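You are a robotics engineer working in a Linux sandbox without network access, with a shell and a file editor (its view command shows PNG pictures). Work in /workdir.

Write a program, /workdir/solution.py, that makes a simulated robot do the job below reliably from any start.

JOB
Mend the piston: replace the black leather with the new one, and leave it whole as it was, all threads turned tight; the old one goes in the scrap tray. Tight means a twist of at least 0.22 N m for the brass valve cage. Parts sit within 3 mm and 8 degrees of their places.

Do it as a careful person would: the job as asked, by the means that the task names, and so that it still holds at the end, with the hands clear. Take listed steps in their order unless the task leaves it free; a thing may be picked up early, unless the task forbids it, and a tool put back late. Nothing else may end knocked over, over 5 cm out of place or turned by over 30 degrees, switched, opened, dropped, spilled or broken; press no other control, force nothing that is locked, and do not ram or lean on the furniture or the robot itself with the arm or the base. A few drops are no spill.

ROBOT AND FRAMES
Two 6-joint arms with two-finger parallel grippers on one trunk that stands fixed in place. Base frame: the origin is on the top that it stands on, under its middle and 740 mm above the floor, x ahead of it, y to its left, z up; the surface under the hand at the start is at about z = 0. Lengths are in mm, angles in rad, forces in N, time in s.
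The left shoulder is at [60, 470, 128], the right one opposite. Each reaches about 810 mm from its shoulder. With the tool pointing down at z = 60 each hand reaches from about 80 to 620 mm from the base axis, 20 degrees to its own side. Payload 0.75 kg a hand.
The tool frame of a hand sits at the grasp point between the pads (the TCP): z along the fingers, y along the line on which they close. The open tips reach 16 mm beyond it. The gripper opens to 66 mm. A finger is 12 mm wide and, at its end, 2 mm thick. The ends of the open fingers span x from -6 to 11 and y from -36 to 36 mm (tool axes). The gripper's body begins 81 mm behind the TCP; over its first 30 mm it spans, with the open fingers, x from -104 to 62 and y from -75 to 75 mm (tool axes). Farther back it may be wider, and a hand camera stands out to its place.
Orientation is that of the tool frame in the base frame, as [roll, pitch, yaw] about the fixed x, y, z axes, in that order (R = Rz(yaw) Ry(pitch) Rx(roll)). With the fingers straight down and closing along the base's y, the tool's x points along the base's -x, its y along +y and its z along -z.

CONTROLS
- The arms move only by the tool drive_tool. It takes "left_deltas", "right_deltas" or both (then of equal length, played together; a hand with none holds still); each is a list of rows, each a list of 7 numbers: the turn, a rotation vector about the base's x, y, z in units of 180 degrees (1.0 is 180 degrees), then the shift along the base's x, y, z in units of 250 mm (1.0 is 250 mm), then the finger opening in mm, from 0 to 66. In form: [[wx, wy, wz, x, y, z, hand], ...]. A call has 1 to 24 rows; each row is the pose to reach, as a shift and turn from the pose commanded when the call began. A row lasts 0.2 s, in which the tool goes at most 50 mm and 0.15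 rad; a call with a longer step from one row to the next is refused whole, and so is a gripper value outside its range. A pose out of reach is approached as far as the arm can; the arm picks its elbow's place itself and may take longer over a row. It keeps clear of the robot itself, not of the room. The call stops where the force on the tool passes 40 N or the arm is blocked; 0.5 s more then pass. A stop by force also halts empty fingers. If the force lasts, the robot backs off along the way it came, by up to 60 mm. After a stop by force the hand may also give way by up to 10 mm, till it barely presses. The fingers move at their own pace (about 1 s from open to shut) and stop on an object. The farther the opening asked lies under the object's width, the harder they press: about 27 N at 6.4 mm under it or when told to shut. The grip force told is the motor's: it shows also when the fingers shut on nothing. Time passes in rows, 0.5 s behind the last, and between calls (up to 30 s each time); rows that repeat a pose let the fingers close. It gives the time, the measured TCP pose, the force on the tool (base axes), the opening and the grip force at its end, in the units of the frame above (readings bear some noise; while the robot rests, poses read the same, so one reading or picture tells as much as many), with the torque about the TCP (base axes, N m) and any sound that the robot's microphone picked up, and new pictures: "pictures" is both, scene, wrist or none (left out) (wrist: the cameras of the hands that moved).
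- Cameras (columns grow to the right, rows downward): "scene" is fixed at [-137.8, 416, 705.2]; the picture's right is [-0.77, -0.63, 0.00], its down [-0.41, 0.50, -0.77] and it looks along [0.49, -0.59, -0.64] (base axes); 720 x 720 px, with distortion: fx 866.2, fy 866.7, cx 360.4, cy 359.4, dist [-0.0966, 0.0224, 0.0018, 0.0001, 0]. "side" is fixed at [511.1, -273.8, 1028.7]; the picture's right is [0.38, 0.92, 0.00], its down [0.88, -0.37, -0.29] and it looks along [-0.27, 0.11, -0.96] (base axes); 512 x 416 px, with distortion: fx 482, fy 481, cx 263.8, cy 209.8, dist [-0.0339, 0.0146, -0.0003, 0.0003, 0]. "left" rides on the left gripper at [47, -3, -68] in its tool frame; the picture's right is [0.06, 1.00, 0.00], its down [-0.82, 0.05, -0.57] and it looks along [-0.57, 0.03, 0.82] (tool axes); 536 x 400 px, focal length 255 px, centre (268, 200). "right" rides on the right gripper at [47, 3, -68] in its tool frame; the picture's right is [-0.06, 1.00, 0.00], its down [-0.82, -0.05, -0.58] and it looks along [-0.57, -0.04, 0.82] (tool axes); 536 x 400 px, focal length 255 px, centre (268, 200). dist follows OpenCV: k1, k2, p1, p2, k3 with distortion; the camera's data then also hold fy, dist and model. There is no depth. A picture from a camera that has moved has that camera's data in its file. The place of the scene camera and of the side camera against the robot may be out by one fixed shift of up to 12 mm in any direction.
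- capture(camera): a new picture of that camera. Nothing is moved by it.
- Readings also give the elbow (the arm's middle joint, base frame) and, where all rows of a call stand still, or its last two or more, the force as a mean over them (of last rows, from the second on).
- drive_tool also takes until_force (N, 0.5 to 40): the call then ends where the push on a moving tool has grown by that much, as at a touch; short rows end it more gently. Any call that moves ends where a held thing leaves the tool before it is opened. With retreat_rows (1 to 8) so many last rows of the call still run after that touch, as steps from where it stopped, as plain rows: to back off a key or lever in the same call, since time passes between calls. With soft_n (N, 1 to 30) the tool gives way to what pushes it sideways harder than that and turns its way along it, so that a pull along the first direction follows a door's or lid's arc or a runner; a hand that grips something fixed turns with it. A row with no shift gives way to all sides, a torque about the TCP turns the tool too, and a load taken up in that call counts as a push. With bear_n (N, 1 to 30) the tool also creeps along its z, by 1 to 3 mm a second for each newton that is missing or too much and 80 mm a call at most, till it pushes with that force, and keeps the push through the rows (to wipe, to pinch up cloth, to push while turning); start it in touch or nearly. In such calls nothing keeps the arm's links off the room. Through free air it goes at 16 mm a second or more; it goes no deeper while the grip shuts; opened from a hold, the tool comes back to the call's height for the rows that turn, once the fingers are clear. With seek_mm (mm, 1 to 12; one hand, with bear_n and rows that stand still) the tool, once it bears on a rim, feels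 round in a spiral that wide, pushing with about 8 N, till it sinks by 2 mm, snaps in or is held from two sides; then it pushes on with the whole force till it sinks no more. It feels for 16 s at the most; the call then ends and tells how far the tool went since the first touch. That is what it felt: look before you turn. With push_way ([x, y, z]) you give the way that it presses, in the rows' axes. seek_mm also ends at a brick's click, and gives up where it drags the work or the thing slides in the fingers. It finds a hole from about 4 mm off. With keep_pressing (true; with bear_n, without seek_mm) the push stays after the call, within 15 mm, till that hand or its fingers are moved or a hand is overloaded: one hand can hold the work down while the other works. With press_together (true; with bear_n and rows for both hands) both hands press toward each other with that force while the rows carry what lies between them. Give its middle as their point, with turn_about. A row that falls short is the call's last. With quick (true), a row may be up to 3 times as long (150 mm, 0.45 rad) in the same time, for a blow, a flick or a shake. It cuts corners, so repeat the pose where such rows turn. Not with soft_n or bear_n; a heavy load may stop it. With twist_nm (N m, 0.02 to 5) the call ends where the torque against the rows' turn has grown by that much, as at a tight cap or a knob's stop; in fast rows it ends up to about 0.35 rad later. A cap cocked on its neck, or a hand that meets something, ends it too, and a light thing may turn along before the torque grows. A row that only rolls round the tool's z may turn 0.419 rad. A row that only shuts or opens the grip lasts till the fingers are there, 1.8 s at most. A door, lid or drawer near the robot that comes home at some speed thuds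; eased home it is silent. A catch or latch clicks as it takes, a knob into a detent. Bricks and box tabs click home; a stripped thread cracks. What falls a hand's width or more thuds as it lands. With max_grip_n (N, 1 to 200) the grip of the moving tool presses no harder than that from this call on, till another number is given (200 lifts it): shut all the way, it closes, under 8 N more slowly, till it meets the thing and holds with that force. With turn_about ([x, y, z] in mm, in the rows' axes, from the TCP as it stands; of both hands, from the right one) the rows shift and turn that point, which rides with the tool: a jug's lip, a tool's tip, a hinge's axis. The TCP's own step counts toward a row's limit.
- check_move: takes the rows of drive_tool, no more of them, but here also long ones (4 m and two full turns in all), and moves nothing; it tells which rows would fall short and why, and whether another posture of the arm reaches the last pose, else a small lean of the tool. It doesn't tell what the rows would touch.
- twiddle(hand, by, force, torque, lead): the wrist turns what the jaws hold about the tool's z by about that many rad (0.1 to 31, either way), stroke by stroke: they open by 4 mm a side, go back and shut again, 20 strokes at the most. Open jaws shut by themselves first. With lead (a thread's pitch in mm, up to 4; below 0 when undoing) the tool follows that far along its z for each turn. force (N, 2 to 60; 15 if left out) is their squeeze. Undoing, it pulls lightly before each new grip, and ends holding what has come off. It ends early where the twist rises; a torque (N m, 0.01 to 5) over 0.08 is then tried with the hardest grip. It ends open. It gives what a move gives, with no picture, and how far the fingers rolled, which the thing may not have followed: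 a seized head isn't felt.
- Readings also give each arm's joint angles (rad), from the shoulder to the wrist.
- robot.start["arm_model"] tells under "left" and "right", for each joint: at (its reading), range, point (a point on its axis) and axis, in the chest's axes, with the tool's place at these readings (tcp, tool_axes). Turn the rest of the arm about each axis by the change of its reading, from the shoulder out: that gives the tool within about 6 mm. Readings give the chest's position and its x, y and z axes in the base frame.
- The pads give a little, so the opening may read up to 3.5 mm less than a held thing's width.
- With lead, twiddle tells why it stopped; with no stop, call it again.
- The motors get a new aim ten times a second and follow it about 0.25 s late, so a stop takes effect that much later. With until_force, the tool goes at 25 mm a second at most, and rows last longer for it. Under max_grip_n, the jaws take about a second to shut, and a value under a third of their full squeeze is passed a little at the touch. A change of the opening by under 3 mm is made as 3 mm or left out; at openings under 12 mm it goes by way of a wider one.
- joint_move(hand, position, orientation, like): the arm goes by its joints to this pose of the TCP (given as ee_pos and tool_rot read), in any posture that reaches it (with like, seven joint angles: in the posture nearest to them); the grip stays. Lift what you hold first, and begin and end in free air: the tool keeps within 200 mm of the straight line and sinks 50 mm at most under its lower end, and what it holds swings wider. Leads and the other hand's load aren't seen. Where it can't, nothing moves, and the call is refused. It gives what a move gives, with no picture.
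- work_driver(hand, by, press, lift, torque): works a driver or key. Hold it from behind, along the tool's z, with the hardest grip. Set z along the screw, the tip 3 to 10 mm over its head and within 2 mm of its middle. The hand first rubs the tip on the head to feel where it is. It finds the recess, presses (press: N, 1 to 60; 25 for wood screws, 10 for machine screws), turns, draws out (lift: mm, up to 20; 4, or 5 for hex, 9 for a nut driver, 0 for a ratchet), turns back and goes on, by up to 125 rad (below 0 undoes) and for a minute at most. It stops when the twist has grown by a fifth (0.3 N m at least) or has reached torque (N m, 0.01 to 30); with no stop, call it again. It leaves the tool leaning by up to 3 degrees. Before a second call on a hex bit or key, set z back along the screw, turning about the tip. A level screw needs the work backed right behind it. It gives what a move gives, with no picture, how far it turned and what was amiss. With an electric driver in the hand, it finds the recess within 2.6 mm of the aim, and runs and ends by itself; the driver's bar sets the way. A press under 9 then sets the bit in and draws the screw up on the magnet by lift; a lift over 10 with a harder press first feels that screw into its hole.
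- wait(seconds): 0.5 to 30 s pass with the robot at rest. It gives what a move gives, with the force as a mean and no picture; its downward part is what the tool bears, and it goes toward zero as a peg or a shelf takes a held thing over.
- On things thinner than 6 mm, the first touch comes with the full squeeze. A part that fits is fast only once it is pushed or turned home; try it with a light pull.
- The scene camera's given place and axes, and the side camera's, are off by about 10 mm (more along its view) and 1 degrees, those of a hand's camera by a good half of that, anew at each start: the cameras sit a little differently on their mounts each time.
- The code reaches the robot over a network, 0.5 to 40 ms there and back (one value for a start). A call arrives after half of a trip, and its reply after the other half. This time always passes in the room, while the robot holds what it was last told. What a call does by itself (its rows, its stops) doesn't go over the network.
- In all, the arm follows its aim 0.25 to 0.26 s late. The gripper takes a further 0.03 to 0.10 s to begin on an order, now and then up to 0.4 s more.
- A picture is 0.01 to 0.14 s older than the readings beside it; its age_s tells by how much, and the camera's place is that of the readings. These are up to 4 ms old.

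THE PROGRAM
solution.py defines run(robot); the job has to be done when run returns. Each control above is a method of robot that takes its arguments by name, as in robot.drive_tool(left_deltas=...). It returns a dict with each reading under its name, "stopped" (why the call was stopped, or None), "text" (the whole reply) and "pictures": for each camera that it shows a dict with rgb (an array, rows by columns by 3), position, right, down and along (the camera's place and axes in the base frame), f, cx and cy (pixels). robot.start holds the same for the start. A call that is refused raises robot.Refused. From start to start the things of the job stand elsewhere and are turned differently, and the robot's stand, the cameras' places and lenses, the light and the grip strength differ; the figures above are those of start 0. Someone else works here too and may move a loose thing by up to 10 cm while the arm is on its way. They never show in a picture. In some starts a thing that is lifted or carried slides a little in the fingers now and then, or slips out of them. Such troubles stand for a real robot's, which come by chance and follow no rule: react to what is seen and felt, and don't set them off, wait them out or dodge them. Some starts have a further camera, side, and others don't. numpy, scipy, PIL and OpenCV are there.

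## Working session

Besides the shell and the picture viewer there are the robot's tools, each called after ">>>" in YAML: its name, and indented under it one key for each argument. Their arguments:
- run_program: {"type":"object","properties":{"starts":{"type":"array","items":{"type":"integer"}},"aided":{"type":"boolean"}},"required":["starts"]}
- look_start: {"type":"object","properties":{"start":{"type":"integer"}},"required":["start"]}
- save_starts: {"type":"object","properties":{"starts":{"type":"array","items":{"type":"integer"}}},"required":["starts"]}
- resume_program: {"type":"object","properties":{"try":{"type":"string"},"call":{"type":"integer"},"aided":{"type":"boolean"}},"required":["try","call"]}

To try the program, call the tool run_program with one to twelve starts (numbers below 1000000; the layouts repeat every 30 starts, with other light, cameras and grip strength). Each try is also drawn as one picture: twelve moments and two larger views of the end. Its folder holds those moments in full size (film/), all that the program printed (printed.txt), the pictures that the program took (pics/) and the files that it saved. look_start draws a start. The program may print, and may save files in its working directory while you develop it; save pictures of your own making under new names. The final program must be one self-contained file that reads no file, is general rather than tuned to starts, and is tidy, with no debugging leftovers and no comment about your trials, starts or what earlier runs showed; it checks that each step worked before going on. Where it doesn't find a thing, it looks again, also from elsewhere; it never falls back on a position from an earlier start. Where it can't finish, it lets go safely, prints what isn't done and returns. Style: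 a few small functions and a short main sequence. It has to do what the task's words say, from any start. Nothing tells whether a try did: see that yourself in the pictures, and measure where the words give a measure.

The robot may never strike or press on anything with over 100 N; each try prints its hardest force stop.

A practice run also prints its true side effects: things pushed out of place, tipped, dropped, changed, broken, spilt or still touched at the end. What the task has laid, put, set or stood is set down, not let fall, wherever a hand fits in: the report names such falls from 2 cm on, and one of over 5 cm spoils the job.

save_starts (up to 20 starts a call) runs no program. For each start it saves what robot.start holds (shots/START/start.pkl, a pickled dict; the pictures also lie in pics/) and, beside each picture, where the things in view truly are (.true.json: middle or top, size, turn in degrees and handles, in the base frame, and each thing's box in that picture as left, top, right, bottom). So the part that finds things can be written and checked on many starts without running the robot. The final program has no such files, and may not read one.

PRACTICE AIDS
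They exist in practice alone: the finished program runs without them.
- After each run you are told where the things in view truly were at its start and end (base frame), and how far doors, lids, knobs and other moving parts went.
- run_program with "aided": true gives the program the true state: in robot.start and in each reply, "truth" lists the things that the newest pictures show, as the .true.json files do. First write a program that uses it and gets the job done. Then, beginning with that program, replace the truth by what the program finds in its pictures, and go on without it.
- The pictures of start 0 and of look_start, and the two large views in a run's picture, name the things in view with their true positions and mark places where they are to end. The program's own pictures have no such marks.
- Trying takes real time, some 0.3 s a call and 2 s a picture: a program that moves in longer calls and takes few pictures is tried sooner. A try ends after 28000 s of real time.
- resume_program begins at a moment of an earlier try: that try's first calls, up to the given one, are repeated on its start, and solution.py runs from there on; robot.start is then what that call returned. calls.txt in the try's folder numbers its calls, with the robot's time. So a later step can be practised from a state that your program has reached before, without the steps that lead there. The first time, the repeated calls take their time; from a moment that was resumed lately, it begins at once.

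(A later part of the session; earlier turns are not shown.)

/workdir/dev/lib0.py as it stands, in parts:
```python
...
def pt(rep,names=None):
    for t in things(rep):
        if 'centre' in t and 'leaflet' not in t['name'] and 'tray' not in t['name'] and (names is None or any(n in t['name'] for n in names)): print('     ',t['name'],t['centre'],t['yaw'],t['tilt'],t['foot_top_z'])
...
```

```bash
cd /workdir; python3 - <<'EOF'
import pickle,numpy as np
from PIL import Image
W=Image.new('RGB',(402*5,300*6))
for r,s in enumerate([1,3,4,6,11,20]):
    L=pickle.load(open(f'runs/009_start{s}/log.pkl','rb'))
    for c,i in enumerate([0,1,2,6,len(L)-1]):
        W.paste(Image.fromarray(L[i]['pic']['rgb']).resize((402,300)),(c*402,r*300))
W.save('pics/s.png')
EOF
cat > dev/fric.py <<'EOF'
import pickle,numpy as np,sys
from scipy.spatial.transform import Rotation as Rot
np.set_printoptions(precision=2,suppress=True,linewidth=200)
J6=[0,1,3,4,5,6]
class Kin:
    def __init__(s,m,chest):
        s.at=np.array(m['at'])[J6]; s.pt=np.array(m['point'])[J6]+chest; s.ax=np.array(m['axis'])[J6]; s.ax/=np.linalg.norm(s.ax,axis=1)[:,None]
        s.tcp=np.array(m['tcp'])+chest; s.R=Rot.from_matrix(np.array(m['tool_axes']).T).as_matrix()
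    def fk(s,q):
        R=np.eye(3);t=np.zeros(3);P=[];A=[]
        for i in range(6):
            P.append(R@s.pt[i]+t);A.append(R@s.ax[i])
            r=Rot.from_rotvec(s.ax[i]*(q[i]-s.at[i])).as_matrix()
            t=t+R@(s.pt[i]-r@s.pt[i]);R=R@r
        p=R@s.tcp+t
        J=np.vstack([np.cross(A,p-np.array(P)).T,np.array(A).T])
        return p,R@s.R,J
    def ik(s,p,R,q):
        q=q.copy()
        for i in range(20):
            a,B,J=s.fk(q); q+=np.linalg.solve(J,np.r_[p-a,Rot.from_matrix(R@B.T).as_rotvec()])
        return q
if __name__=='__main__':
  for st in (0,1,3,4,6,11,15,20):
    D=pickle.load(open(f'runs/009_start{st}/mov.pkl','rb')); S=D['start']
    K=Kin(S['arm_model']['right'],np.array([0,0,128.]))
    pc=np.array(S['right_ee_pos']);Rc=Rot.from_euler('xyz',S['right_tool_rot']).as_matrix()
    E=[];T=[];Q=[];err=[]
    for m in D['mov']:
        if m['h']!='right':continue
        pc=pc+m['dp'];Rc=Rot.from_rotvec(m['rv']).as_matrix()@Rc
        q=m['q'][J6]; p,R,J=K.fk(q); err.append(np.r_[p-m['p'],np.degrees(Rot.from_matrix(R@m['R'].T).as_rotvec())])
        qm=K.ik(m['p'],m['R'],q); qc=K.ik(pc,Rc,q)
        tau=-(J[:3].T@m['F']/1000+J[3:].T@m['T'])
        E.append((qc-qm)*1000);T.append(tau);Q.append(qm)
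    E=np.array(E);T=np.array(T);Q=np.array(Q)
    print('start',st,'fk err',np.abs(err).max(0))
    sl=slice(17,-7)
    if st==0:
        for e,t,dq in zip(E[sl][:14],T[sl],np.diff(Q,axis=0)[16:]): print(e,t,dq*1000)
    for j in range(6):
        k,b=np.polyfit(T[sl,j],E[sl,j],1); 
        print('  j',j,'mrad/Nm %.1f off %.1f res %.2f'%(k,b,np.std(E[sl,j]-k*T[sl,j]-b)),'tau %.2f %.2f'%(np.percentile(T[sl,j],10),np.percentile(T[sl,j],90)),'e %.1f %.1f'%(np.percentile(E[sl,j],10),np.percentile(E[sl,j],90))) if st in(0,1,4,11) else 0
EOF
python3 dev/fric.py
```

```text
start 0 fk err [0.8  0.6  0.81 0.15 0.2  0.14]
[ -0.02   9.57 -22.2    3.84   8.95  -9.82] [ 0.27 -0.99 -3.85  0.1  -2.45 -0.03] [  4.46  38.99 -97.56  -2.52  80.07  -2.87]
[ -2.73 -19.9    2.48   5.21  -3.24  -1.51] [ 0.06  0.02  4.17  0.12  3.17 -0.02] [ -0.2  -34.96  76.48  -2.14 -72.21   1.58]
[  0.2  -15.38 -11.18   5.13   2.37  -6.8 ] [ 0.12 -1.15  0.85  0.13  1.3  -0.02] [ 8.87 -2.81  1.67  5.86 -2.15  1.37]
[ -6.57 -13.56  -6.84   4.63   4.18  -2.37] [-0.21 -0.82  0.64 -0.2   1.15  0.02] [-5.03 -3.52  7.65 -5.28 -5.27 -0.51]
[ -1.05 -20.72   1.58   8.68  -1.45   0.07] [0.03 0.29 4.25 0.07 3.   0.  ] [ -0.63 -20.77  43.6    6.47 -32.86  11.82]
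[ -5.76   8.37 -25.34   3.48  13.22  -4.54] [-0.08 -1.75 -3.83 -0.15 -1.84 -0.01] [ -0.18  -1.16 -25.11  -5.33  23.82  -9.65]
[ -5.63   8.6  -19.11   8.37   8.9   -9.62] [-0.14 -1.19 -4.08  0.1  -2.38 -0.  ] [ -3.85   2.1   -9.62  23.23  34.64 -25.25]
[ -2.51   3.99 -13.41   5.7   -4.85  -0.21] [-0.2  -1.08 -4.05 -0.21 -2.78  0.02] [  0.6    2.28  -2.31 -25.45 -16.57  20.92]
[  2.23 -13.02  -0.68   4.75  -0.58  -2.25] [-0.02  0.43  4.16  0.1   2.72  0.03] [ 20.1  -62.05  99.32  -1.07 -23.24  20.1 ]
[ -5.75   9.16 -21.05   5.41   7.05  -3.38] [ 0.32 -1.35 -3.98  0.17 -2.52 -0.01] [-16.86  56.89 -91.68   1.35  11.33 -16.92]
[ -5.58 -12.08   4.32  11.84  -3.85  -6.55] [-0.27  0.88  2.84 -0.08  1.58 -0.02] [-71.14   2.74  12.79  49.54 -43.96 -84.2 ]
[ -0.38   7.7  -20.12   4.2   12.84  -1.04] [ 0.16 -1.43 -3.46 -0.01 -1.74  0.03] [ 65.77  -1.28 -13.71 -48.33  38.17  81.86]
[ -2.75 -12.8   -7.31   3.66   5.04  -2.96] [-0.27  0.33  4.31 -0.13  2.98  0.03] [  7.14 -44.05  71.81 -29.2  -35.33  24.73]
[ -7.45  12.03 -24.45  11.5   11.44 -12.71] [-0.08 -1.75 -4.59  0.02 -2.49 -0.04] [ -0.06  39.71 -67.47  21.9   36.73 -13.06]
  j 0 mrad/Nm 4.6 off -3.5 res 2.55 tau -0.26 0.33 e -6.8 0.0
  j 1 mrad/Nm -5.8 off -8.6 res 10.86 tau -1.75 0.60 e -20.2 9.6
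  j 2 mrad/Nm 2.4 off -10.5 res 3.93 tau -4.08 4.25 e -22.3 1.1
  j 3 mrad/Nm 3.7 off 6.4 res 2.78 tau -0.17 0.16 e 3.6 11.2
  j 4 mrad/Nm -1.4 off 4.7 res 4.34 tau -2.49 3.02 e -2.8 11.8
  j 5 mrad/Nm 33.2 off -4.7 res 3.17 tau -0.04 0.04 e -9.7 -1.0
start 1 fk err [0.55 0.46 0.77 0.15 0.12 0.14]
  j 0 mrad/Nm 3.8 off -4.2 res 2.11 tau -0.22 0.31 e -6.9 -0.4
  j 1 mrad/Nm -6.2 off -8.5 res 11.93 tau -1.06 0.39 e -20.0 7.9
  j 2 mrad/Nm 2.2 off -7.8 res 3.57 tau -3.20 3.66 e -16.4 3.8
  j 3 mrad/Nm 4.1 off 7.8 res 2.33 tau -0.14 0.18 e 4.9 10.5
  j 4 mrad/Nm -1.3 off 2.5 res 3.18 tau -1.96 2.68 e -3.3 6.8
  j 5 mrad/Nm 41.1 off -3.1 res 2.72 tau -0.04 0.02 e -6.9 0.3
start 3 fk err [0.66 0.64 0.8  0.17 0.11 0.13]
start 4 fk err [0.67 0.59 0.94 0.14 0.14 0.14]
  j 0 mrad/Nm 4.9 off 0.3 res 2.37 tau -0.43 0.31 e -3.3 3.5
  j 1 mrad/Nm -8.7 off -8.4 res 11.21 tau -1.78 1.23 e -24.9 11.1
  j 2 mrad/Nm 1.9 off -11.6 res 9.62 tau -3.82 4.46 e -22.9 1.9
  j 3 mrad/Nm 6.6 off 1.3 res 3.05 tau -0.22 0.10 e -3.3 5.2
  j 4 mrad/Nm -1.5 off 8.3 res 6.28 tau -2.90 3.86 e -1.4 16.5
  j 5 mrad/Nm 28.5 off -1.2 res 3.11 tau -0.03 0.04 e -5.4 3.3
start 6 fk err [0.55 0.66 0.77 0.13 0.13 0.1 ]
start 11 fk err [0.74 0.49 0.74 0.12 0.13 0.12]
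  j 0 mrad/Nm 0.7 off -2.4 res 1.93 tau -0.23 0.16 e -5.3 -0.5
  j 1 mrad/Nm -3.8 off -4.1 res 8.77 tau -1.30 0.60 e -13.6 8.9
  j 2 mrad/Nm 2.3 off -5.3 res 3.04 tau -3.49 3.77 e -14.3 3.8
  j 3 mrad/Nm 12.5 off 4.6 res 2.78 tau -0.15 0.13 e 0.7 8.5
  j 4 mrad/Nm -0.8 off 1.6 res 3.48 tau -1.80 2.30 e -3.6 6.6
  j 5 mrad/Nm 81.4 off -3.0 res 3.49 tau -0.02 0.03 e -8.0 1.4
start 15 fk err [0.48 0.55 0.77 0.16 0.11 0.12]
start 20 fk err [0.55 0.54 0.85 0.14 0.11 0.16]
```

View /workdir/pics/s.png

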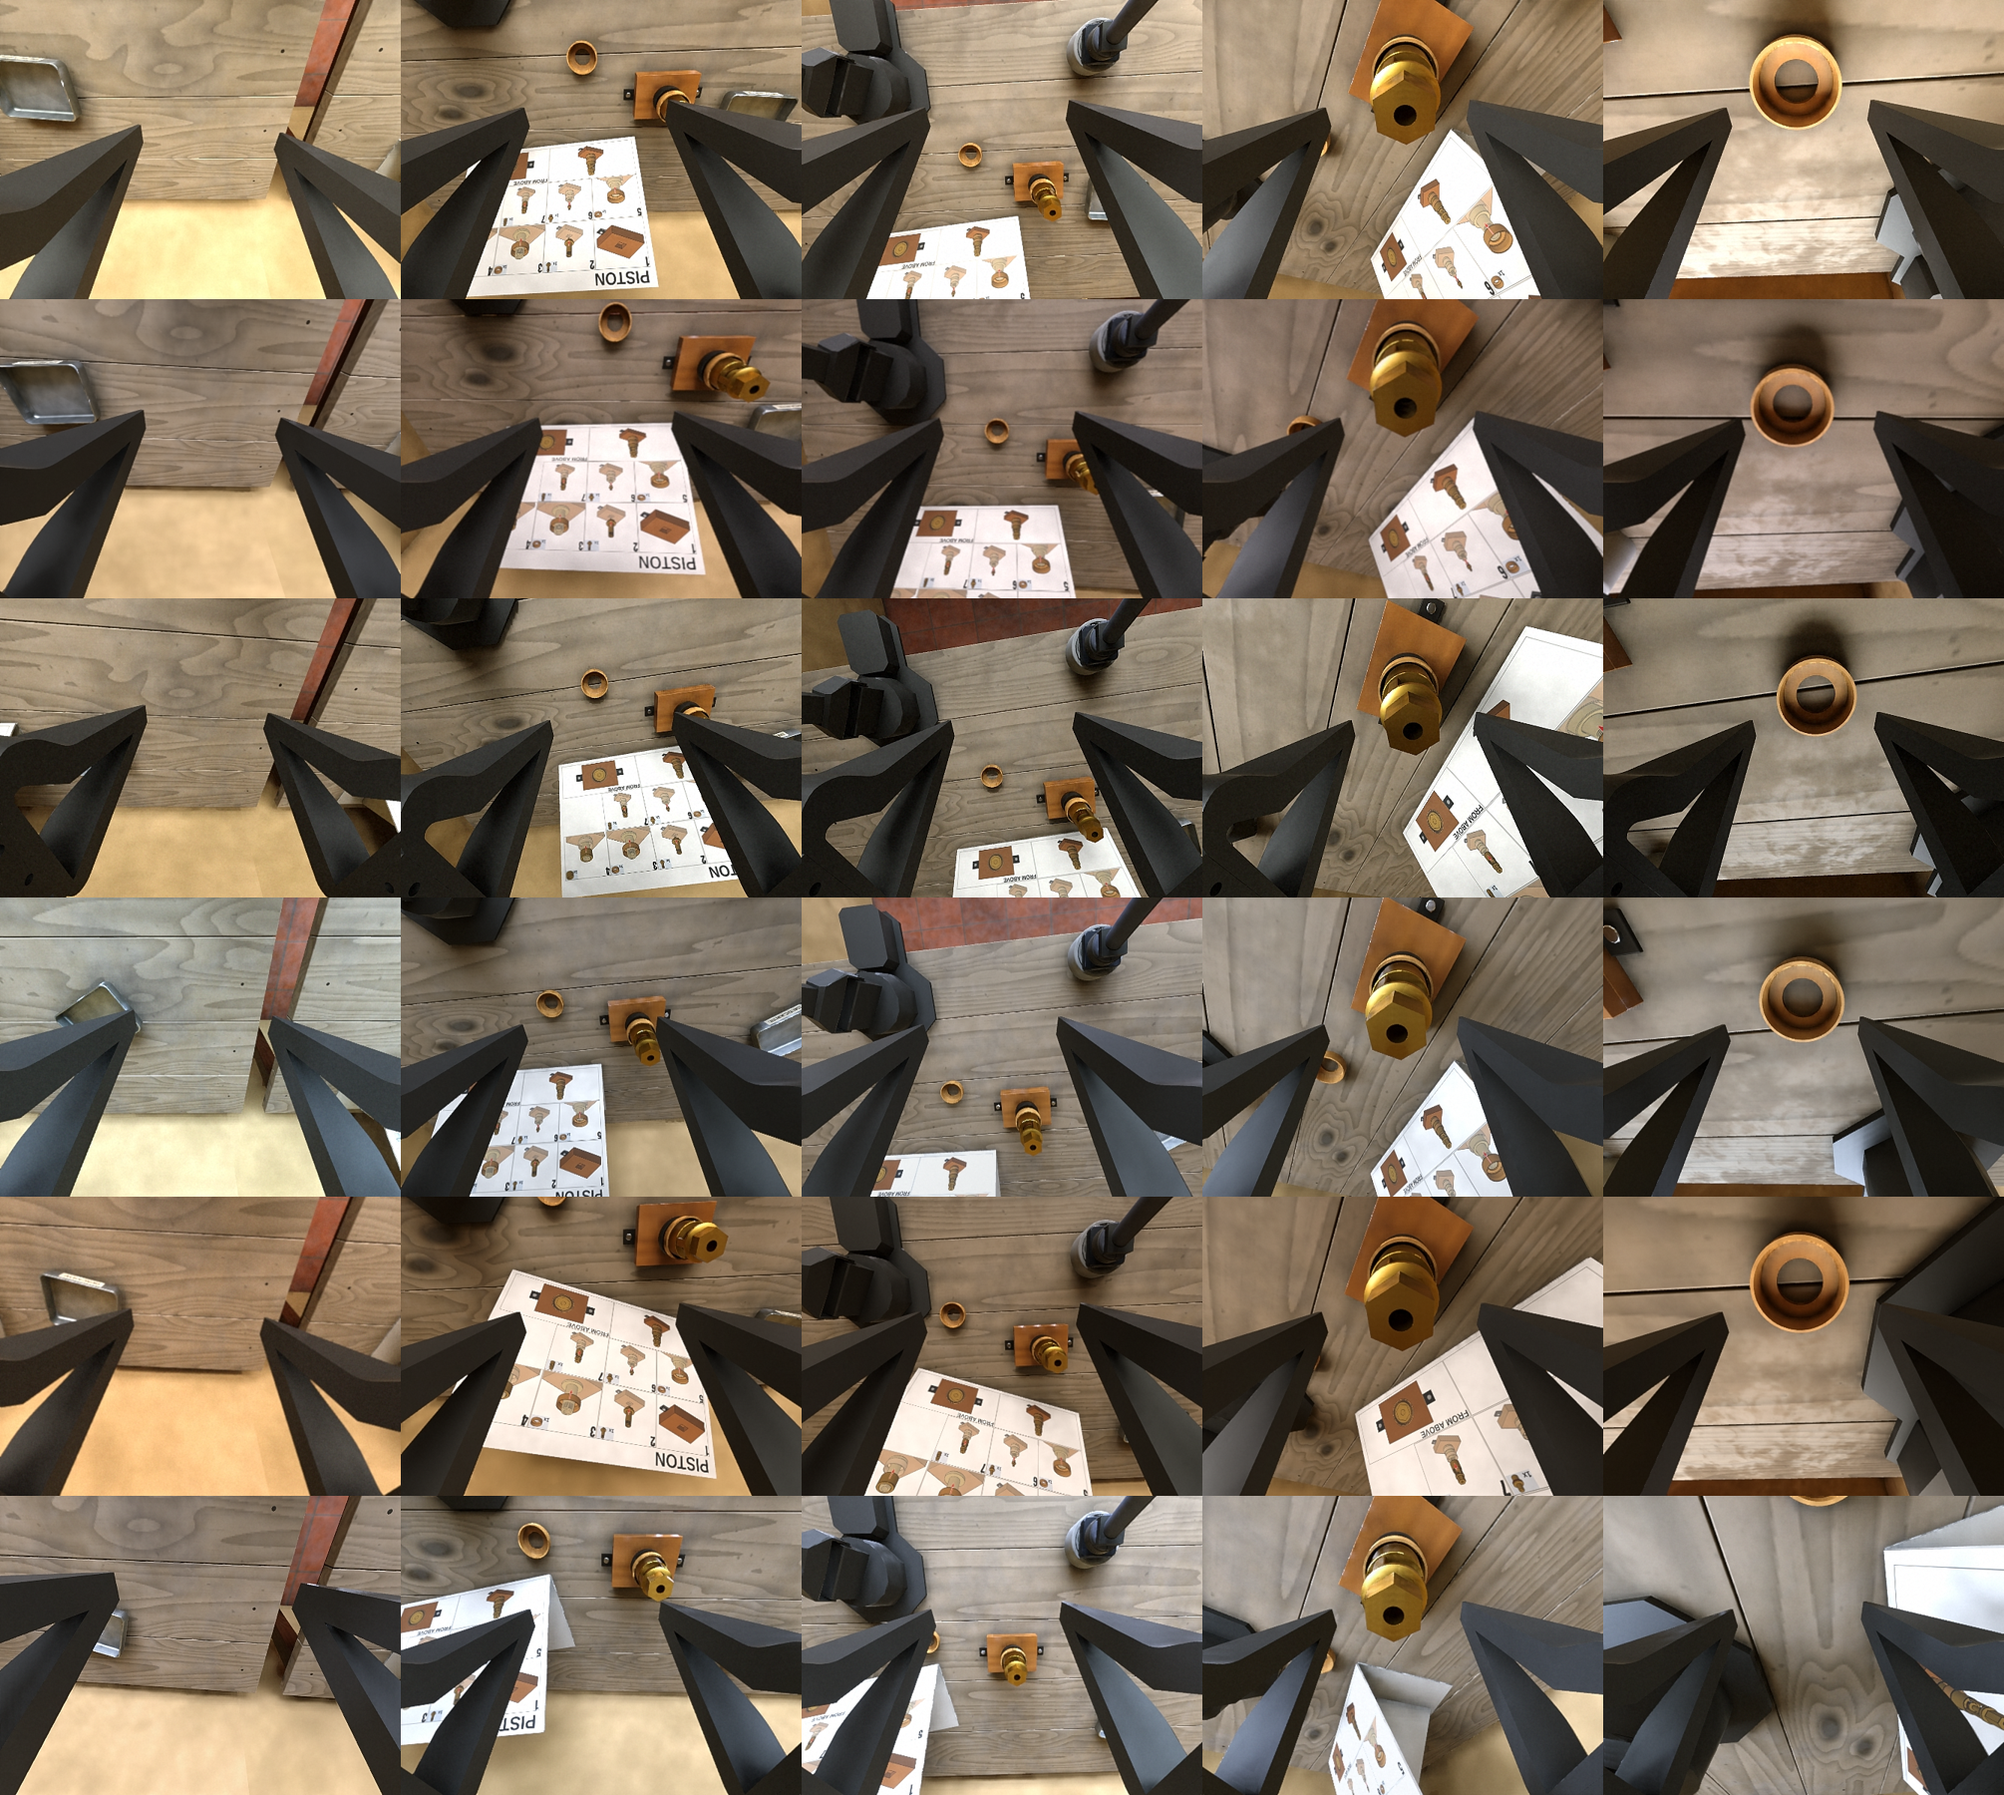

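```bash
cd /workdir; python3 - <<'EOF'
import pickle,numpy as np
from PIL import Image
from scipy.spatial.transform import Rotation as Rot
np.set_printoptions(precision=2,suppress=True,linewidth=200)
for s in range(0,30):
    d=pickle.load(open(f'shots/{s}/start.pkl','rb')); o=[]
    for h in('left','right'):
        p=d['pictures'][h];R=Rot.from_euler('xyz',d[h+'_tool_rot']).as_matrix()
        o+=[R.T@(p['position']-d[h+'_ee_pos']),R.T@p['along'],p['f'],p['rgb'].shape[:2],'dist' in p]
    if s<30: print(s,*o)
W=Image.new('RGB',(1600,1000))
for r,s in enumerate([0,4]):
    L=pickle.load(open(f'runs/009_start{s}/log.pkl','rb'))
    for c,i in enumerate([3,4]):
        W.paste(Image.fromarray(L[i]['pic']['rgb']).crop((140,130,400,292)).resize((800,500),Image.BICUBIC).point(lambda v:int(255*(v/255)**0.6)),(c*800,r*500))
W.save('pics/s.png')
EOF
```

```text
0 [ 47.46  -2.5  -68.42] [-0.57  0.03  0.82] 254.7 (400, 536) False [ 46.63   3.52 -67.72] [-0.57 -0.04  0.82] 254.7 (400, 536) False
1 [ 47.28  -2.91 -68.26] [-0.57  0.04  0.82] 254.7 (400, 536) False [ 47.61   2.69 -67.99] [-0.57 -0.03  0.82] 254.7 (400, 536) False
2 [ 47.2   -3.19 -68.54] [-0.58  0.03  0.82] 254.7 (400, 536) False [ 47.44   2.16 -67.95] [-0.57 -0.03  0.82] 254.7 (400, 536) False
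3 [ 47.1   -2.43 -68.32] [-0.57  0.03  0.82] 254.7 (400, 536) False [ 46.86   3.37 -67.88] [-0.57 -0.04  0.82] 254.7 (400, 536) False
4 [ 46.39  -3.04 -68.13] [-0.57  0.04  0.82] 254.7 (400, 536) False [ 47.2    2.04 -67.9 ] [-0.57 -0.03  0.82] 254.7 (400, 536) False
5 [ 47.46  -2.6  -68.02] [-0.57  0.03  0.82] 254.7 (400, 536) False [ 43.68   3.09 -63.16] [-0.57 -0.04  0.82] 254.7 (400, 536) False
6 [ 46.89  -3.   -68.16] [-0.57  0.03  0.82] 254.7 (400, 536) False [ 46.74   2.14 -68.15] [-0.57 -0.03  0.82] 254.7 (400, 536) False
7 [ 46.35  -2.76 -68.06] [-0.57  0.04  0.82] 254.7 (400, 536) False [ 46.61   2.28 -67.97] [-0.57 -0.03  0.82] 254.7 (400, 536) False
8 [ 47.16  -2.54 -68.01] [-0.57  0.04  0.82] 254.7 (400, 536) False [ 46.58   3.28 -67.76] [-0.57 -0.03  0.82] 254.7 (400, 536) False
9 [ 46.82  -3.52 -67.95] [-0.57  0.03  0.82] 254.7 (400, 536) False [ 47.65   2.37 -67.8 ] [-0.58 -0.03  0.82] 254.7 (400, 536) False
10 [ 46.99  -2.46 -68.1 ] [-0.57  0.03  0.82] 254.7 (400, 536) False [ 46.61   3.19 -67.96] [-0.57 -0.03  0.82] 254.7 (400, 536) False
11 [ 46.87  -3.26 -68.33] [-0.57  0.03  0.82] 254.7 (400, 536) False [ 47.67   2.29 -67.89] [-0.57 -0.03  0.82] 254.7 (400, 536) False
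12 [ 47.16  -2.76 -68.42] [-0.57  0.03  0.82] 254.7 (400, 536) False [ 46.95   3.09 -68.21] [-0.57 -0.03  0.82] 254.7 (400, 536) False
13 [ 46.82  -2.65 -68.24] [-0.57  0.03  0.82] 254.7 (400, 536) False [ 46.61   3.18 -68.21] [-0.57 -0.04  0.82] 254.7 (400, 536) False
14 [ 46.87  -2.26 -68.65] [-0.57  0.03  0.82] 254.7 (400, 536) False [ 46.44   2.85 -67.83] [-0.57 -0.03  0.82] 254.7 (400, 536) False
15 [ 46.94  -3.08 -68.23] [-0.57  0.04  0.82] 254.7 (400, 536) False [ 47.07   2.2  -68.07] [-0.57 -0.03  0.82] 254.7 (400, 536) False
16 [ 47.56  -2.8  -68.32] [-0.57  0.03  0.82] 254.7 (400, 536) False [ 47.36   3.28 -68.06] [-0.57 -0.03  0.82] 254.7 (400, 536) False
17 [ 46.93  -3.42 -68.28] [-0.57  0.03  0.82] 254.7 (400, 536) False [ 47.64   2.89 -67.81] [-0.58 -0.03  0.82] 254.7 (400, 536) False
18 [ 46.63  -2.93 -68.34] [-0.57  0.03  0.82] 254.7 (400, 536) False [ 47.41   2.18 -68.2 ] [-0.57 -0.03  0.82] 254.7 (400, 536) False
19 [ 47.17  -2.77 -68.42] [-0.57  0.03  0.82] 254.7 (400, 536) False [ 47.16   3.51 -68.  ] [-0.57 -0.04  0.82] 254.7 (400, 536) False
20 [ 48.99  -3.23 -67.22] [-0.57  0.03  0.82] 254.7 (400, 536) False [ 47.54   3.1  -67.7 ] [-0.57 -0.03  0.82] 254.7 (400, 536) False
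21 [ 46.66  -2.69 -68.63] [-0.57  0.04  0.82] 254.7 (400, 536) False [ 46.41   2.65 -68.08] [-0.57 -0.03  0.82] 254.7 (400, 536) False
22 [ 47.1   -3.14 -68.23] [-0.57  0.04  0.82] 254.7 (400, 536) False [ 47.47   2.78 -68.06] [-0.57 -0.03  0.82] 254.7 (400, 536) False
23 [ 46.89  -2.88 -68.32] [-0.57  0.04  0.82] 254.7 (400, 536) False [ 46.3    2.49 -68.12] [-0.57 -0.03  0.82] 254.7 (400, 536) False
24 [ 47.56  -2.89 -68.21] [-0.57  0.03  0.82] 254.7 (400, 536) False [ 47.3    3.6  -67.72] [-0.57 -0.04  0.82] 254.7 (400, 536) False
25 [ 47.37  -3.42 -68.25] [-0.58  0.04  0.82] 254.7 (400, 536) False [ 47.78   2.69 -67.91] [-0.58 -0.03  0.82] 254.7 (400, 536) False
26 [ 47.1   -3.31 -68.04] [-0.57  0.03  0.82] 254.7 (400, 536) False [ 47.47   2.34 -68.36] [-0.57 -0.03  0.82] 254.7 (400, 536) False
27 [ 46.83  -2.74 -68.34] [-0.57  0.03  0.82] 254.7 (400, 536) False [ 46.9    2.41 -68.2 ] [-0.57 -0.03  0.82] 254.7 (400, 536) False
28 [ 46.62  -2.48 -68.14] [-0.57  0.03  0.82] 254.7 (400, 536) False [ 46.41   2.42 -67.97] [-0.57 -0.04  0.82] 254.7 (400, 536) False
29 [ 46.46  -2.86 -68.53] [-0.57  0.03  0.82] 254.7 (400, 536) False [ 46.6    2.19 -68.  ] [-0.57 -0.03  0.82] 254.7 (400, 536) False
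```

View /workdir/pics/s.png

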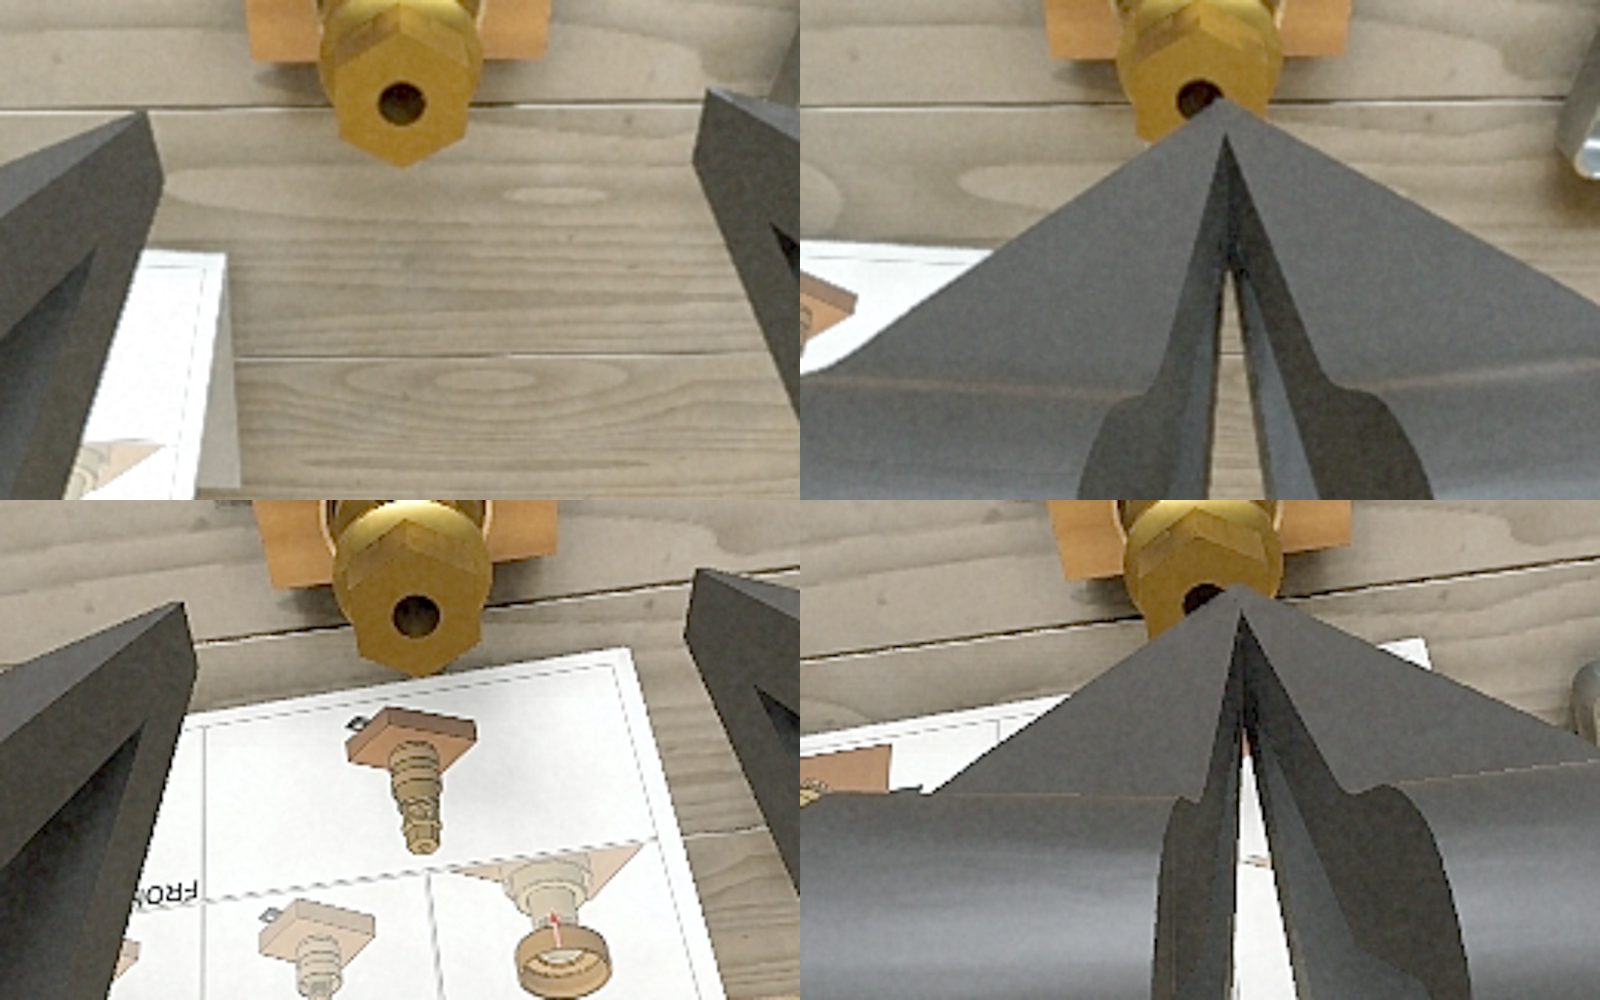

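```bash
cd /workdir; cat > dev/geo.py <<'EOF'
import numpy as np, cv2, pickle
from scipy.spatial.transform import Rotation as Rot
from scipy.optimize import least_squares
np.set_printoptions(precision=2, suppress=True, linewidth=200)
def rot(v): return Rot.from_rotvec(v).as_matrix()
class View:
    def __init__(s,pic):
        s.rgb=pic['rgb']; s.C=np.array(pic['position'],float)
        s.M=Rot.from_matrix(np.array([pic['right'],pic['down'],pic['along']])).as_matrix()
        s.f=pic['f']; s.c=np.array([pic['cx'],pic['cy']])-0.5
        s.img=cv2.GaussianBlur(np.log(s.rgb.astype(np.float32)+15),(0,0),0.7)
    def proj(s,P):
        q=(P-s.C)@s.M.T
        return s.f*q[...,:2]/q[...,2:]+s.c
    def ray(s,uv):
        uv=np.array(uv,float); d=np.concatenate([(uv-s.c)/s.f,np.ones(uv.shape[:-1]+(1,))],-1)
        return d@s.M
    def at(s,uv):
        return cv2.remap(s.img,uv[...,0].astype(np.float32),uv[...,1].astype(np.float32),cv2.INTER_LINEAR,borderMode=cv2.BORDER_REPLICATE)
def seg(a,b,n):
    a=np.array(a,float);b=np.array(b,float);t=(np.arange(n)[:,None]+.5)/n
    return np.hstack([a+(b-a)*t,np.tile((b-a)/np.linalg.norm(b-a),(n,1))])
def circ(r,z,n=48,a0=0,a1=2*np.pi):
    a=a0+(a1-a0)*(np.arange(n)+.5)/n
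    return np.c_[r*np.cos(a),r*np.sin(a),np.full(n,z),-np.sin(a),np.cos(a),0*a]
def match(v,E,reach):
    uv=v.proj(E[:,:3]); t=v.proj(E[:,:3]+0.1*E[:,3:])-uv; t/=np.linalg.norm(t,axis=1)[:,None]+1e-9
    n=np.c_[-t[:,1],t[:,0]]
    s=np.arange(-reach-1,reach+1.01,0.5)
    pr=sum(v.at(uv[:,None]+s[None,:,None]*n[:,None]+k*t[:,None]) for k in(-1,0,1))/3
    g=np.linalg.norm(pr[:,2:]-pr[:,:-2],axis=2); s=s[1:-1]
    peak=(g[:,1:-1]>=g[:,2:])&(g[:,1:-1]>=g[:,:-2])
    sc=peak*np.minimum(g[:,1:-1],0.25)*np.exp(-0.5*(s[1:-1]/(0.7*reach))**2)
    i=sc.argmax(1)+1; k=np.arange(len(E))
    a,b,c=g[k,i-1],g[k,i],g[k,i+1]
    d=s[i]+0.25*(a-c)/np.minimum(a-2*b+c,-1e-6)
    ins=(uv[:,0]>2)&(uv[:,0]<533)&(uv[:,1]>2)&(uv[:,1]<397)
    w=np.clip(b/0.15,0,1)*(sc.max(1)>0.01)*ins
    return uv+d[:,None]*n,n,w
def fit(views,model,x0,sig,reaches=(10,6,4,2.5,2,2),vis=None):
    """model(x,i)->edges for view i"""
    x=np.array(x0,float); x0=x.copy()
    for reach in reaches:
        Ms=[]
        for i,v in enumerate(views):
            E=model(x,i); m=list(match(v,E,reach))
            if vis: m[2]=m[2]*vis(x,i,E)
            Ms.append(m)
        def res(x): return np.concatenate([w*((v.proj(model(x,i)[:,:3])-t)*n).sum(1) for i,(v,(t,n,w)) in enumerate(zip(views,Ms))]+[(x-x0)/sig*0.3])
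        r=least_squares(res,x,loss='soft_l1' if reach>5 else 'cauchy',f_scale=reach/5,max_nfev=12,x_scale=sig); x=r.x
    return x,r.fun
def draw(v,Es,scale=2,crop=None):
    im=cv2.resize(v.rgb,None,fx=scale,fy=scale,interpolation=cv2.INTER_CUBIC)
    for E in Es:
        for u in v.proj(E[:,:3]): cv2.circle(im,tuple(np.round(((u+.5)*scale-.5)*16).astype(int)),14,(0,255,255),-1,cv2.LINE_AA,4)
    return im if crop is None else im[crop[1]*scale:crop[3]*scale,crop[0]*scale:crop[2]*scale]
def save(ims,cols,f='pics/s.png'):
    h=max(i.shape[0] for i in ims);w=max(i.shape[1] for i in ims)
    W=np.zeros((h*((len(ims)+cols-1)//cols),w*cols,3),np.uint8)
    for k,i in enumerate(ims): W[k//cols*h:k//cols*h+i.shape[0],k%cols*w:k%cols*w+i.shape[1]]=i
    cv2.imwrite(f,W[...,::-1])
def toolview(pic,right=True):
    v=View(pic); v.C=np.array([47.,2.8 if right else -2.8,-68.1])
    sg=1 if right else -1
    v.M=Rot.from_matrix(np.array([[-0.061*sg,1,0],[-0.818,-0.05*sg,-0.573],[-0.572,-0.035*sg,0.819]])).as_matrix()
    return v
EOF
cat > dev/fing.py <<'EOF'
import sys; sys.path.insert(0,'dev')
from geo import *
Ms={'left':[],'right':[]}
for s in range(30):
    d=pickle.load(open(f'shots/{s}/start.pkl','rb'))
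    for h in Ms:
        p=d['pictures'][h];R=Rot.from_euler('xyz',d[h+'_tool_rot']).as_matrix()
        Ms[h].append(np.array([p['right'],p['down'],p['along']])@R)
np.set_printoptions(precision=4)
for h in Ms: print(np.mean(Ms[h],0),np.std(Ms[h],0).max())
np.set_printoptions(precision=2)
L=pickle.load(open('runs/003_start0/log.pkl','rb'))
# finger points by stereo between openings 66 and 30
def tri(u1,u2,v,dy):
    r1=v.ray(u1);r2=v.ray(u2)
    A=np.c_[r1,-r2]; k=np.linalg.lstsq(A,[0,dy,0],rcond=None)[0]
    return v.C+k[0]*r1
v=toolview(L[0]['pic'])
def g(a,b): return ((a/3.077+140-.5),(b/3.077+130-.5))
for nm,(l,r) in dict(A=((145,111),(710,88)),B=((163,178),(693,160))).items():
    r1=v.ray(g(*l));r2=v.ray(g(*r)); k=np.linalg.lstsq(np.c_[r1,-r2],[0,-66,0],rcond=None)[0]
    print(nm,v.C+k[0]*r1,v.C+k[1]*r2)
def fingers(p,w):
    xa,xb,ya,ux,uy,ix,iy=p; E=[]
    for s in(-1,1):
        A=np.array([xa,s*(w/2+ya),16]);B=np.array([xb,s*w/2,16]);A0=np.array([xa,s*w/2,16])
        E+=[seg(A+np.array([ux,s*uy,-1])*2,A+np.array([ux,s*uy,-1])*30,20),seg(A0+[-1,0,0],B+[1,0,0],8),seg(B+np.array([ix,s*iy,-1])*2,B+np.array([ix,s*iy,-1])*40,20)]
    return np.vstack(E)
idx=[8,9,10]; V=[toolview(L[i]['pic']) for i in idx]; Wd=[L[i]['w'] for i in idx]; print(Wd)
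def model(x,i):
    E=fingers([x[0],-x[0],*x[1:6]],Wd[i]); E[:,:3]+=x[6:9]; return E
x0=[5.3,1,0.1,0.55,-0.1,0.05,2,3.5,0]
x,r=fit(V,model,x0,np.array([1,1,.2,.2,.2,.2,5,5,5]),reaches=(25,15,10,6,4,3,2,2)); print(x,np.abs(r).mean())
save([draw(v,[model(x,i)],2,(60,120,480,400)) for i,v in enumerate(V)],2)
EOF
python3 dev/fing.py
```

```text
[[ 0.0599  0.9982  0.    ]
 [-0.8167  0.049  -0.575 ]
 [-0.574   0.0344  0.8181]] 0.0012512335680904324
[[-0.0597  0.9982  0.0001]
 [-0.8167 -0.0488 -0.575 ]
 [-0.574  -0.0344  0.8182]] 0.0011398604916067374
A [  5.88 -29.19  14.89] [ 5.04 36.8  14.47]
B [ -3.86 -29.45  15.51] [-4.87 36.53 14.88]
[66.0, 49.9, 29.9]
[ 5.28  1.04  0.23  0.39 -0.42  0.11  0.79  3.   -2.69] 0.4642569585585498
```

View /workdir/pics/s.png

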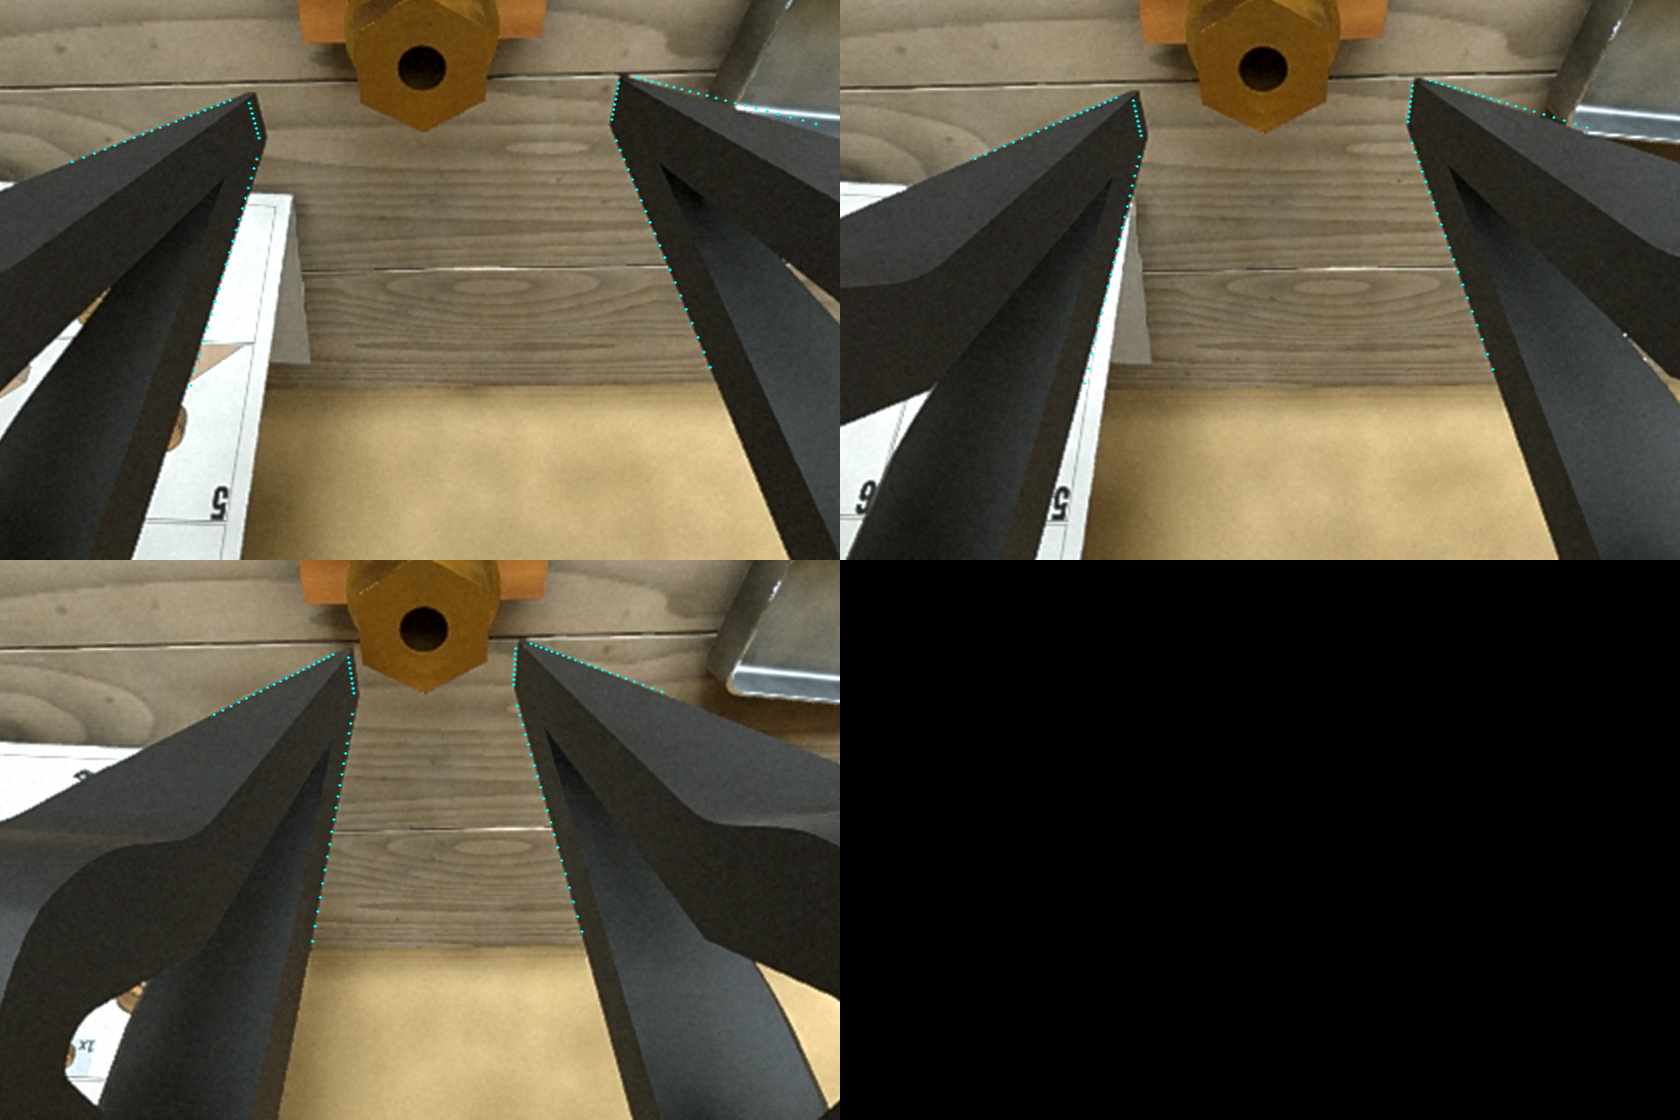

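```bash
cd /workdir; python3 - <<'EOF'
s=open('dev/geo.py').read()
s=s.replace("[[-0.061*sg,1,0],[-0.818,-0.05*sg,-0.573],[-0.572,-0.035*sg,0.819]]","[[-0.0598*sg,0.9982,0],[-0.8167,-0.0489*sg,-0.575],[-0.574,-0.0344*sg,0.8182]]")
open('dev/geo.py','w').write(s)
EOF
cat > dev/fing.py <<'EOF'
import sys; sys.path.insert(0,'dev')
from geo import *
L=pickle.load(open('runs/003_start0/log.pkl','rb'))
v=toolview(L[8]['pic'])
g=lambda a,b:(a/2+60-.25,b/2+120-.25)
def plane(a,b): return np.cross(v.ray(g(*a)),v.ray(g(*b)))
for nm,l,r in [('up',((248,92),(0,192)),((625,75),(840,150))),('in',((266,135),(132,560)),((611,124),(792,560)))]:
    d=np.cross(plane(*l)*[1,-1,1],plane(*r)); print(nm,-d/d[2])
def fingers(p,w):
    xa,ya,ux,uy,ix,iy=p; E=[]
    for s in(-1,1):
        A=np.array([xa,s*(w/2+ya),16]);B=np.array([-xa,s*w/2,16]);A0=np.array([xa,s*w/2,16])
        E+=[seg(A+np.array([ux,s*uy,-1])*2,A+np.array([ux,s*uy,-1])*30,20),seg(A0+[-1,0,0],B+[1,0,0],8),seg(B+np.array([ix,s*iy,-1])*2,B+np.array([ix,s*iy,-1])*40,20)]
    return np.vstack(E)
idx=[8,9,10]; V=[toolview(L[i]['pic']) for i in idx]; Wd=[L[i]['w'] for i in idx]
def model(x,i):
    E=fingers(x[:6],Wd[i]); R=rot(x[9:12]); E[:,:3]=(E[:,:3]-[0,0,16])@R.T+[0,0,16]+x[6:9]; return E
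import itertools
x0=[5,1,0.35,0.65,-0.25,0.07,0.5,3.7,-1,0,0,0]
d1=np.cross(plane((248,92),(0,192))*[1,-1,1],plane((625,75),(840,150)));d1/=-d1[2]
d2=np.cross(plane((266,135),(132,560))*[1,-1,1],plane((611,124),(792,560)));d2/=-d2[2]
x0[2:6]=[d1[0],d1[1],d2[0],d2[1]]
x,r=fit(V,model,x0,np.array([1,1,.2,.2,.2,.2,5,5,5,.003,.003,.003]),reaches=(6,4,3,2,2)); np.set_printoptions(precision=3);print(x,np.abs(r).mean())
save([draw(v,[model(x,i)],2,(60,120,480,400)) for i,v in enumerate(V[:2])],2)
EOF
python3 dev/fing.py
```

```text
up [ 0.5  -0.42 -1.  ]
in [ 2.56 -1.37 -1.  ]
[ 5.622  0.217  0.504 -0.427  2.889 -1.5   -0.023  3.494 -0.686 -0.03   0.     0.017] 0.21102045124140448
```

View /workdir/pics/s.png

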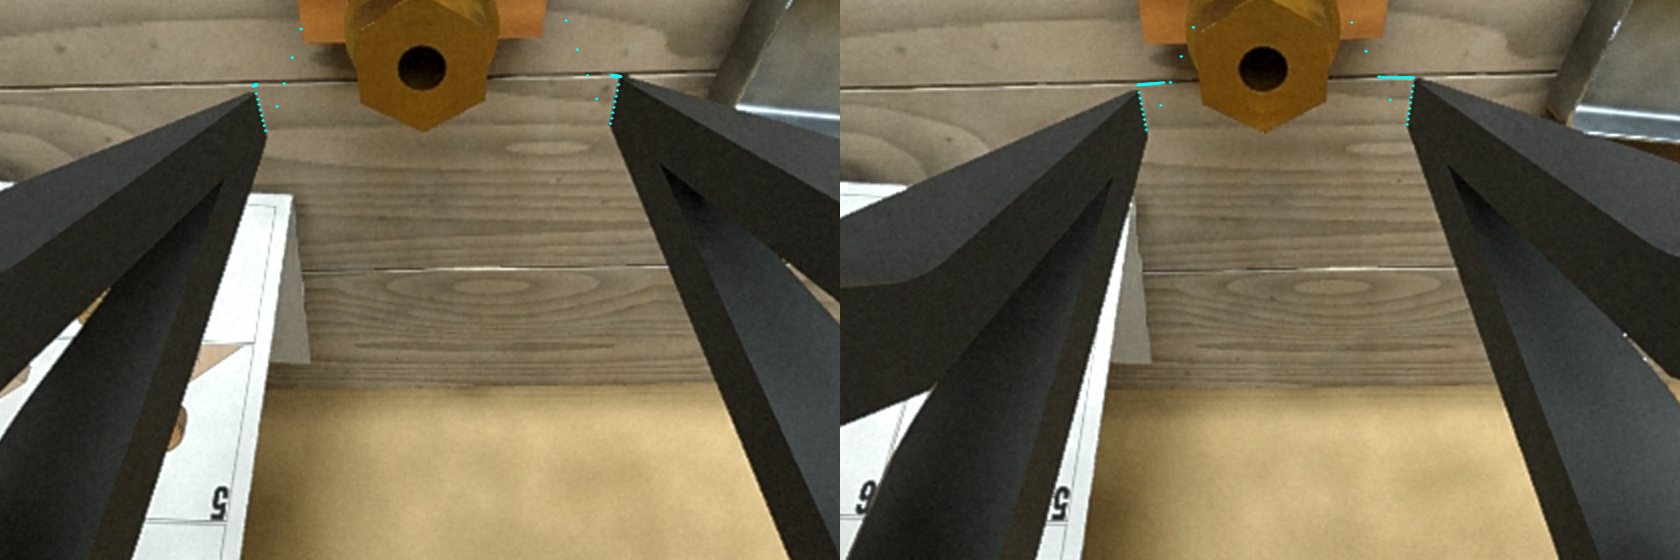

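```bash
cd /workdir; cat > dev/fing.py <<'EOF'
import sys; sys.path.insert(0,'dev')
from geo import *
L=pickle.load(open('runs/003_start0/log.pkl','rb'))
v=toolview(L[8]['pic'])
g=lambda a,b:(a/2+60-.25,b/2+120-.25)
def plane(a,b): return np.cross(v.ray(g(*a)),v.ray(g(*b)))
D=[]
for nm,l,r in [('up',((248,92),(0,192)),((348,90),(0,264))),('in',((266,135),(132,560)),((357,132),(278,560)))]:
    d=np.cross(plane(*l),plane(*r)); d=-d/d[2]; print(nm,d); D+=[d[0],-d[1]]
def fingers(p,w):
    xa,ya,ux,uy,ix,iy=p; E=[]
    for s in(-1,1):
        A=np.array([xa,s*(w/2+ya),16]);B=np.array([-xa,s*w/2,16]);A0=np.array([xa,s*w/2,16])
        E+=[seg(A+np.array([ux,s*uy,-1])*1,A+np.array([ux,s*uy,-1])*25,20),seg(A0+[-1,0,0],B+[1,0,0],8),seg(B+np.array([ix,s*iy,-1])*2,B+np.array([ix,s*iy,-1])*45,20)]
    return np.vstack(E)
idx=[8,9,10]; V=[toolview(L[i]['pic']) for i in idx]; Wd=[L[i]['w'] for i in idx]
def model(x,i):
    E=fingers(x[:6],Wd[i]); R=rot(x[9:12]); E[:,:3]=(E[:,:3]-[0,0,16])@R.T+[0,0,16]+x[6:9]; return E
x0=[5,1,*D,0.5,3.7,-1,0,0,0]
x,r=fit(V,model,x0,np.array([1,1,.2,.2,.2,.2,5,5,5,.003,.003,.003]),reaches=(10,6,4,3,2,2)); np.set_printoptions(precision=3);print(x,np.abs(r).mean())
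save([draw(v,[model(x,i)],2,(60,120,480,400)) for i,v in enumerate(V[:2])],2)
EOF
python3 dev/fing.py
```

```text
up [ 0.16 -0.57 -1.  ]
in [-0.35 -0.1  -1.  ]
[ 5.015  1.276  0.2    0.454 -0.361  0.102 -0.051  3.62  -0.658 -0.014 -0.     0.006] 0.15211556964182862
```

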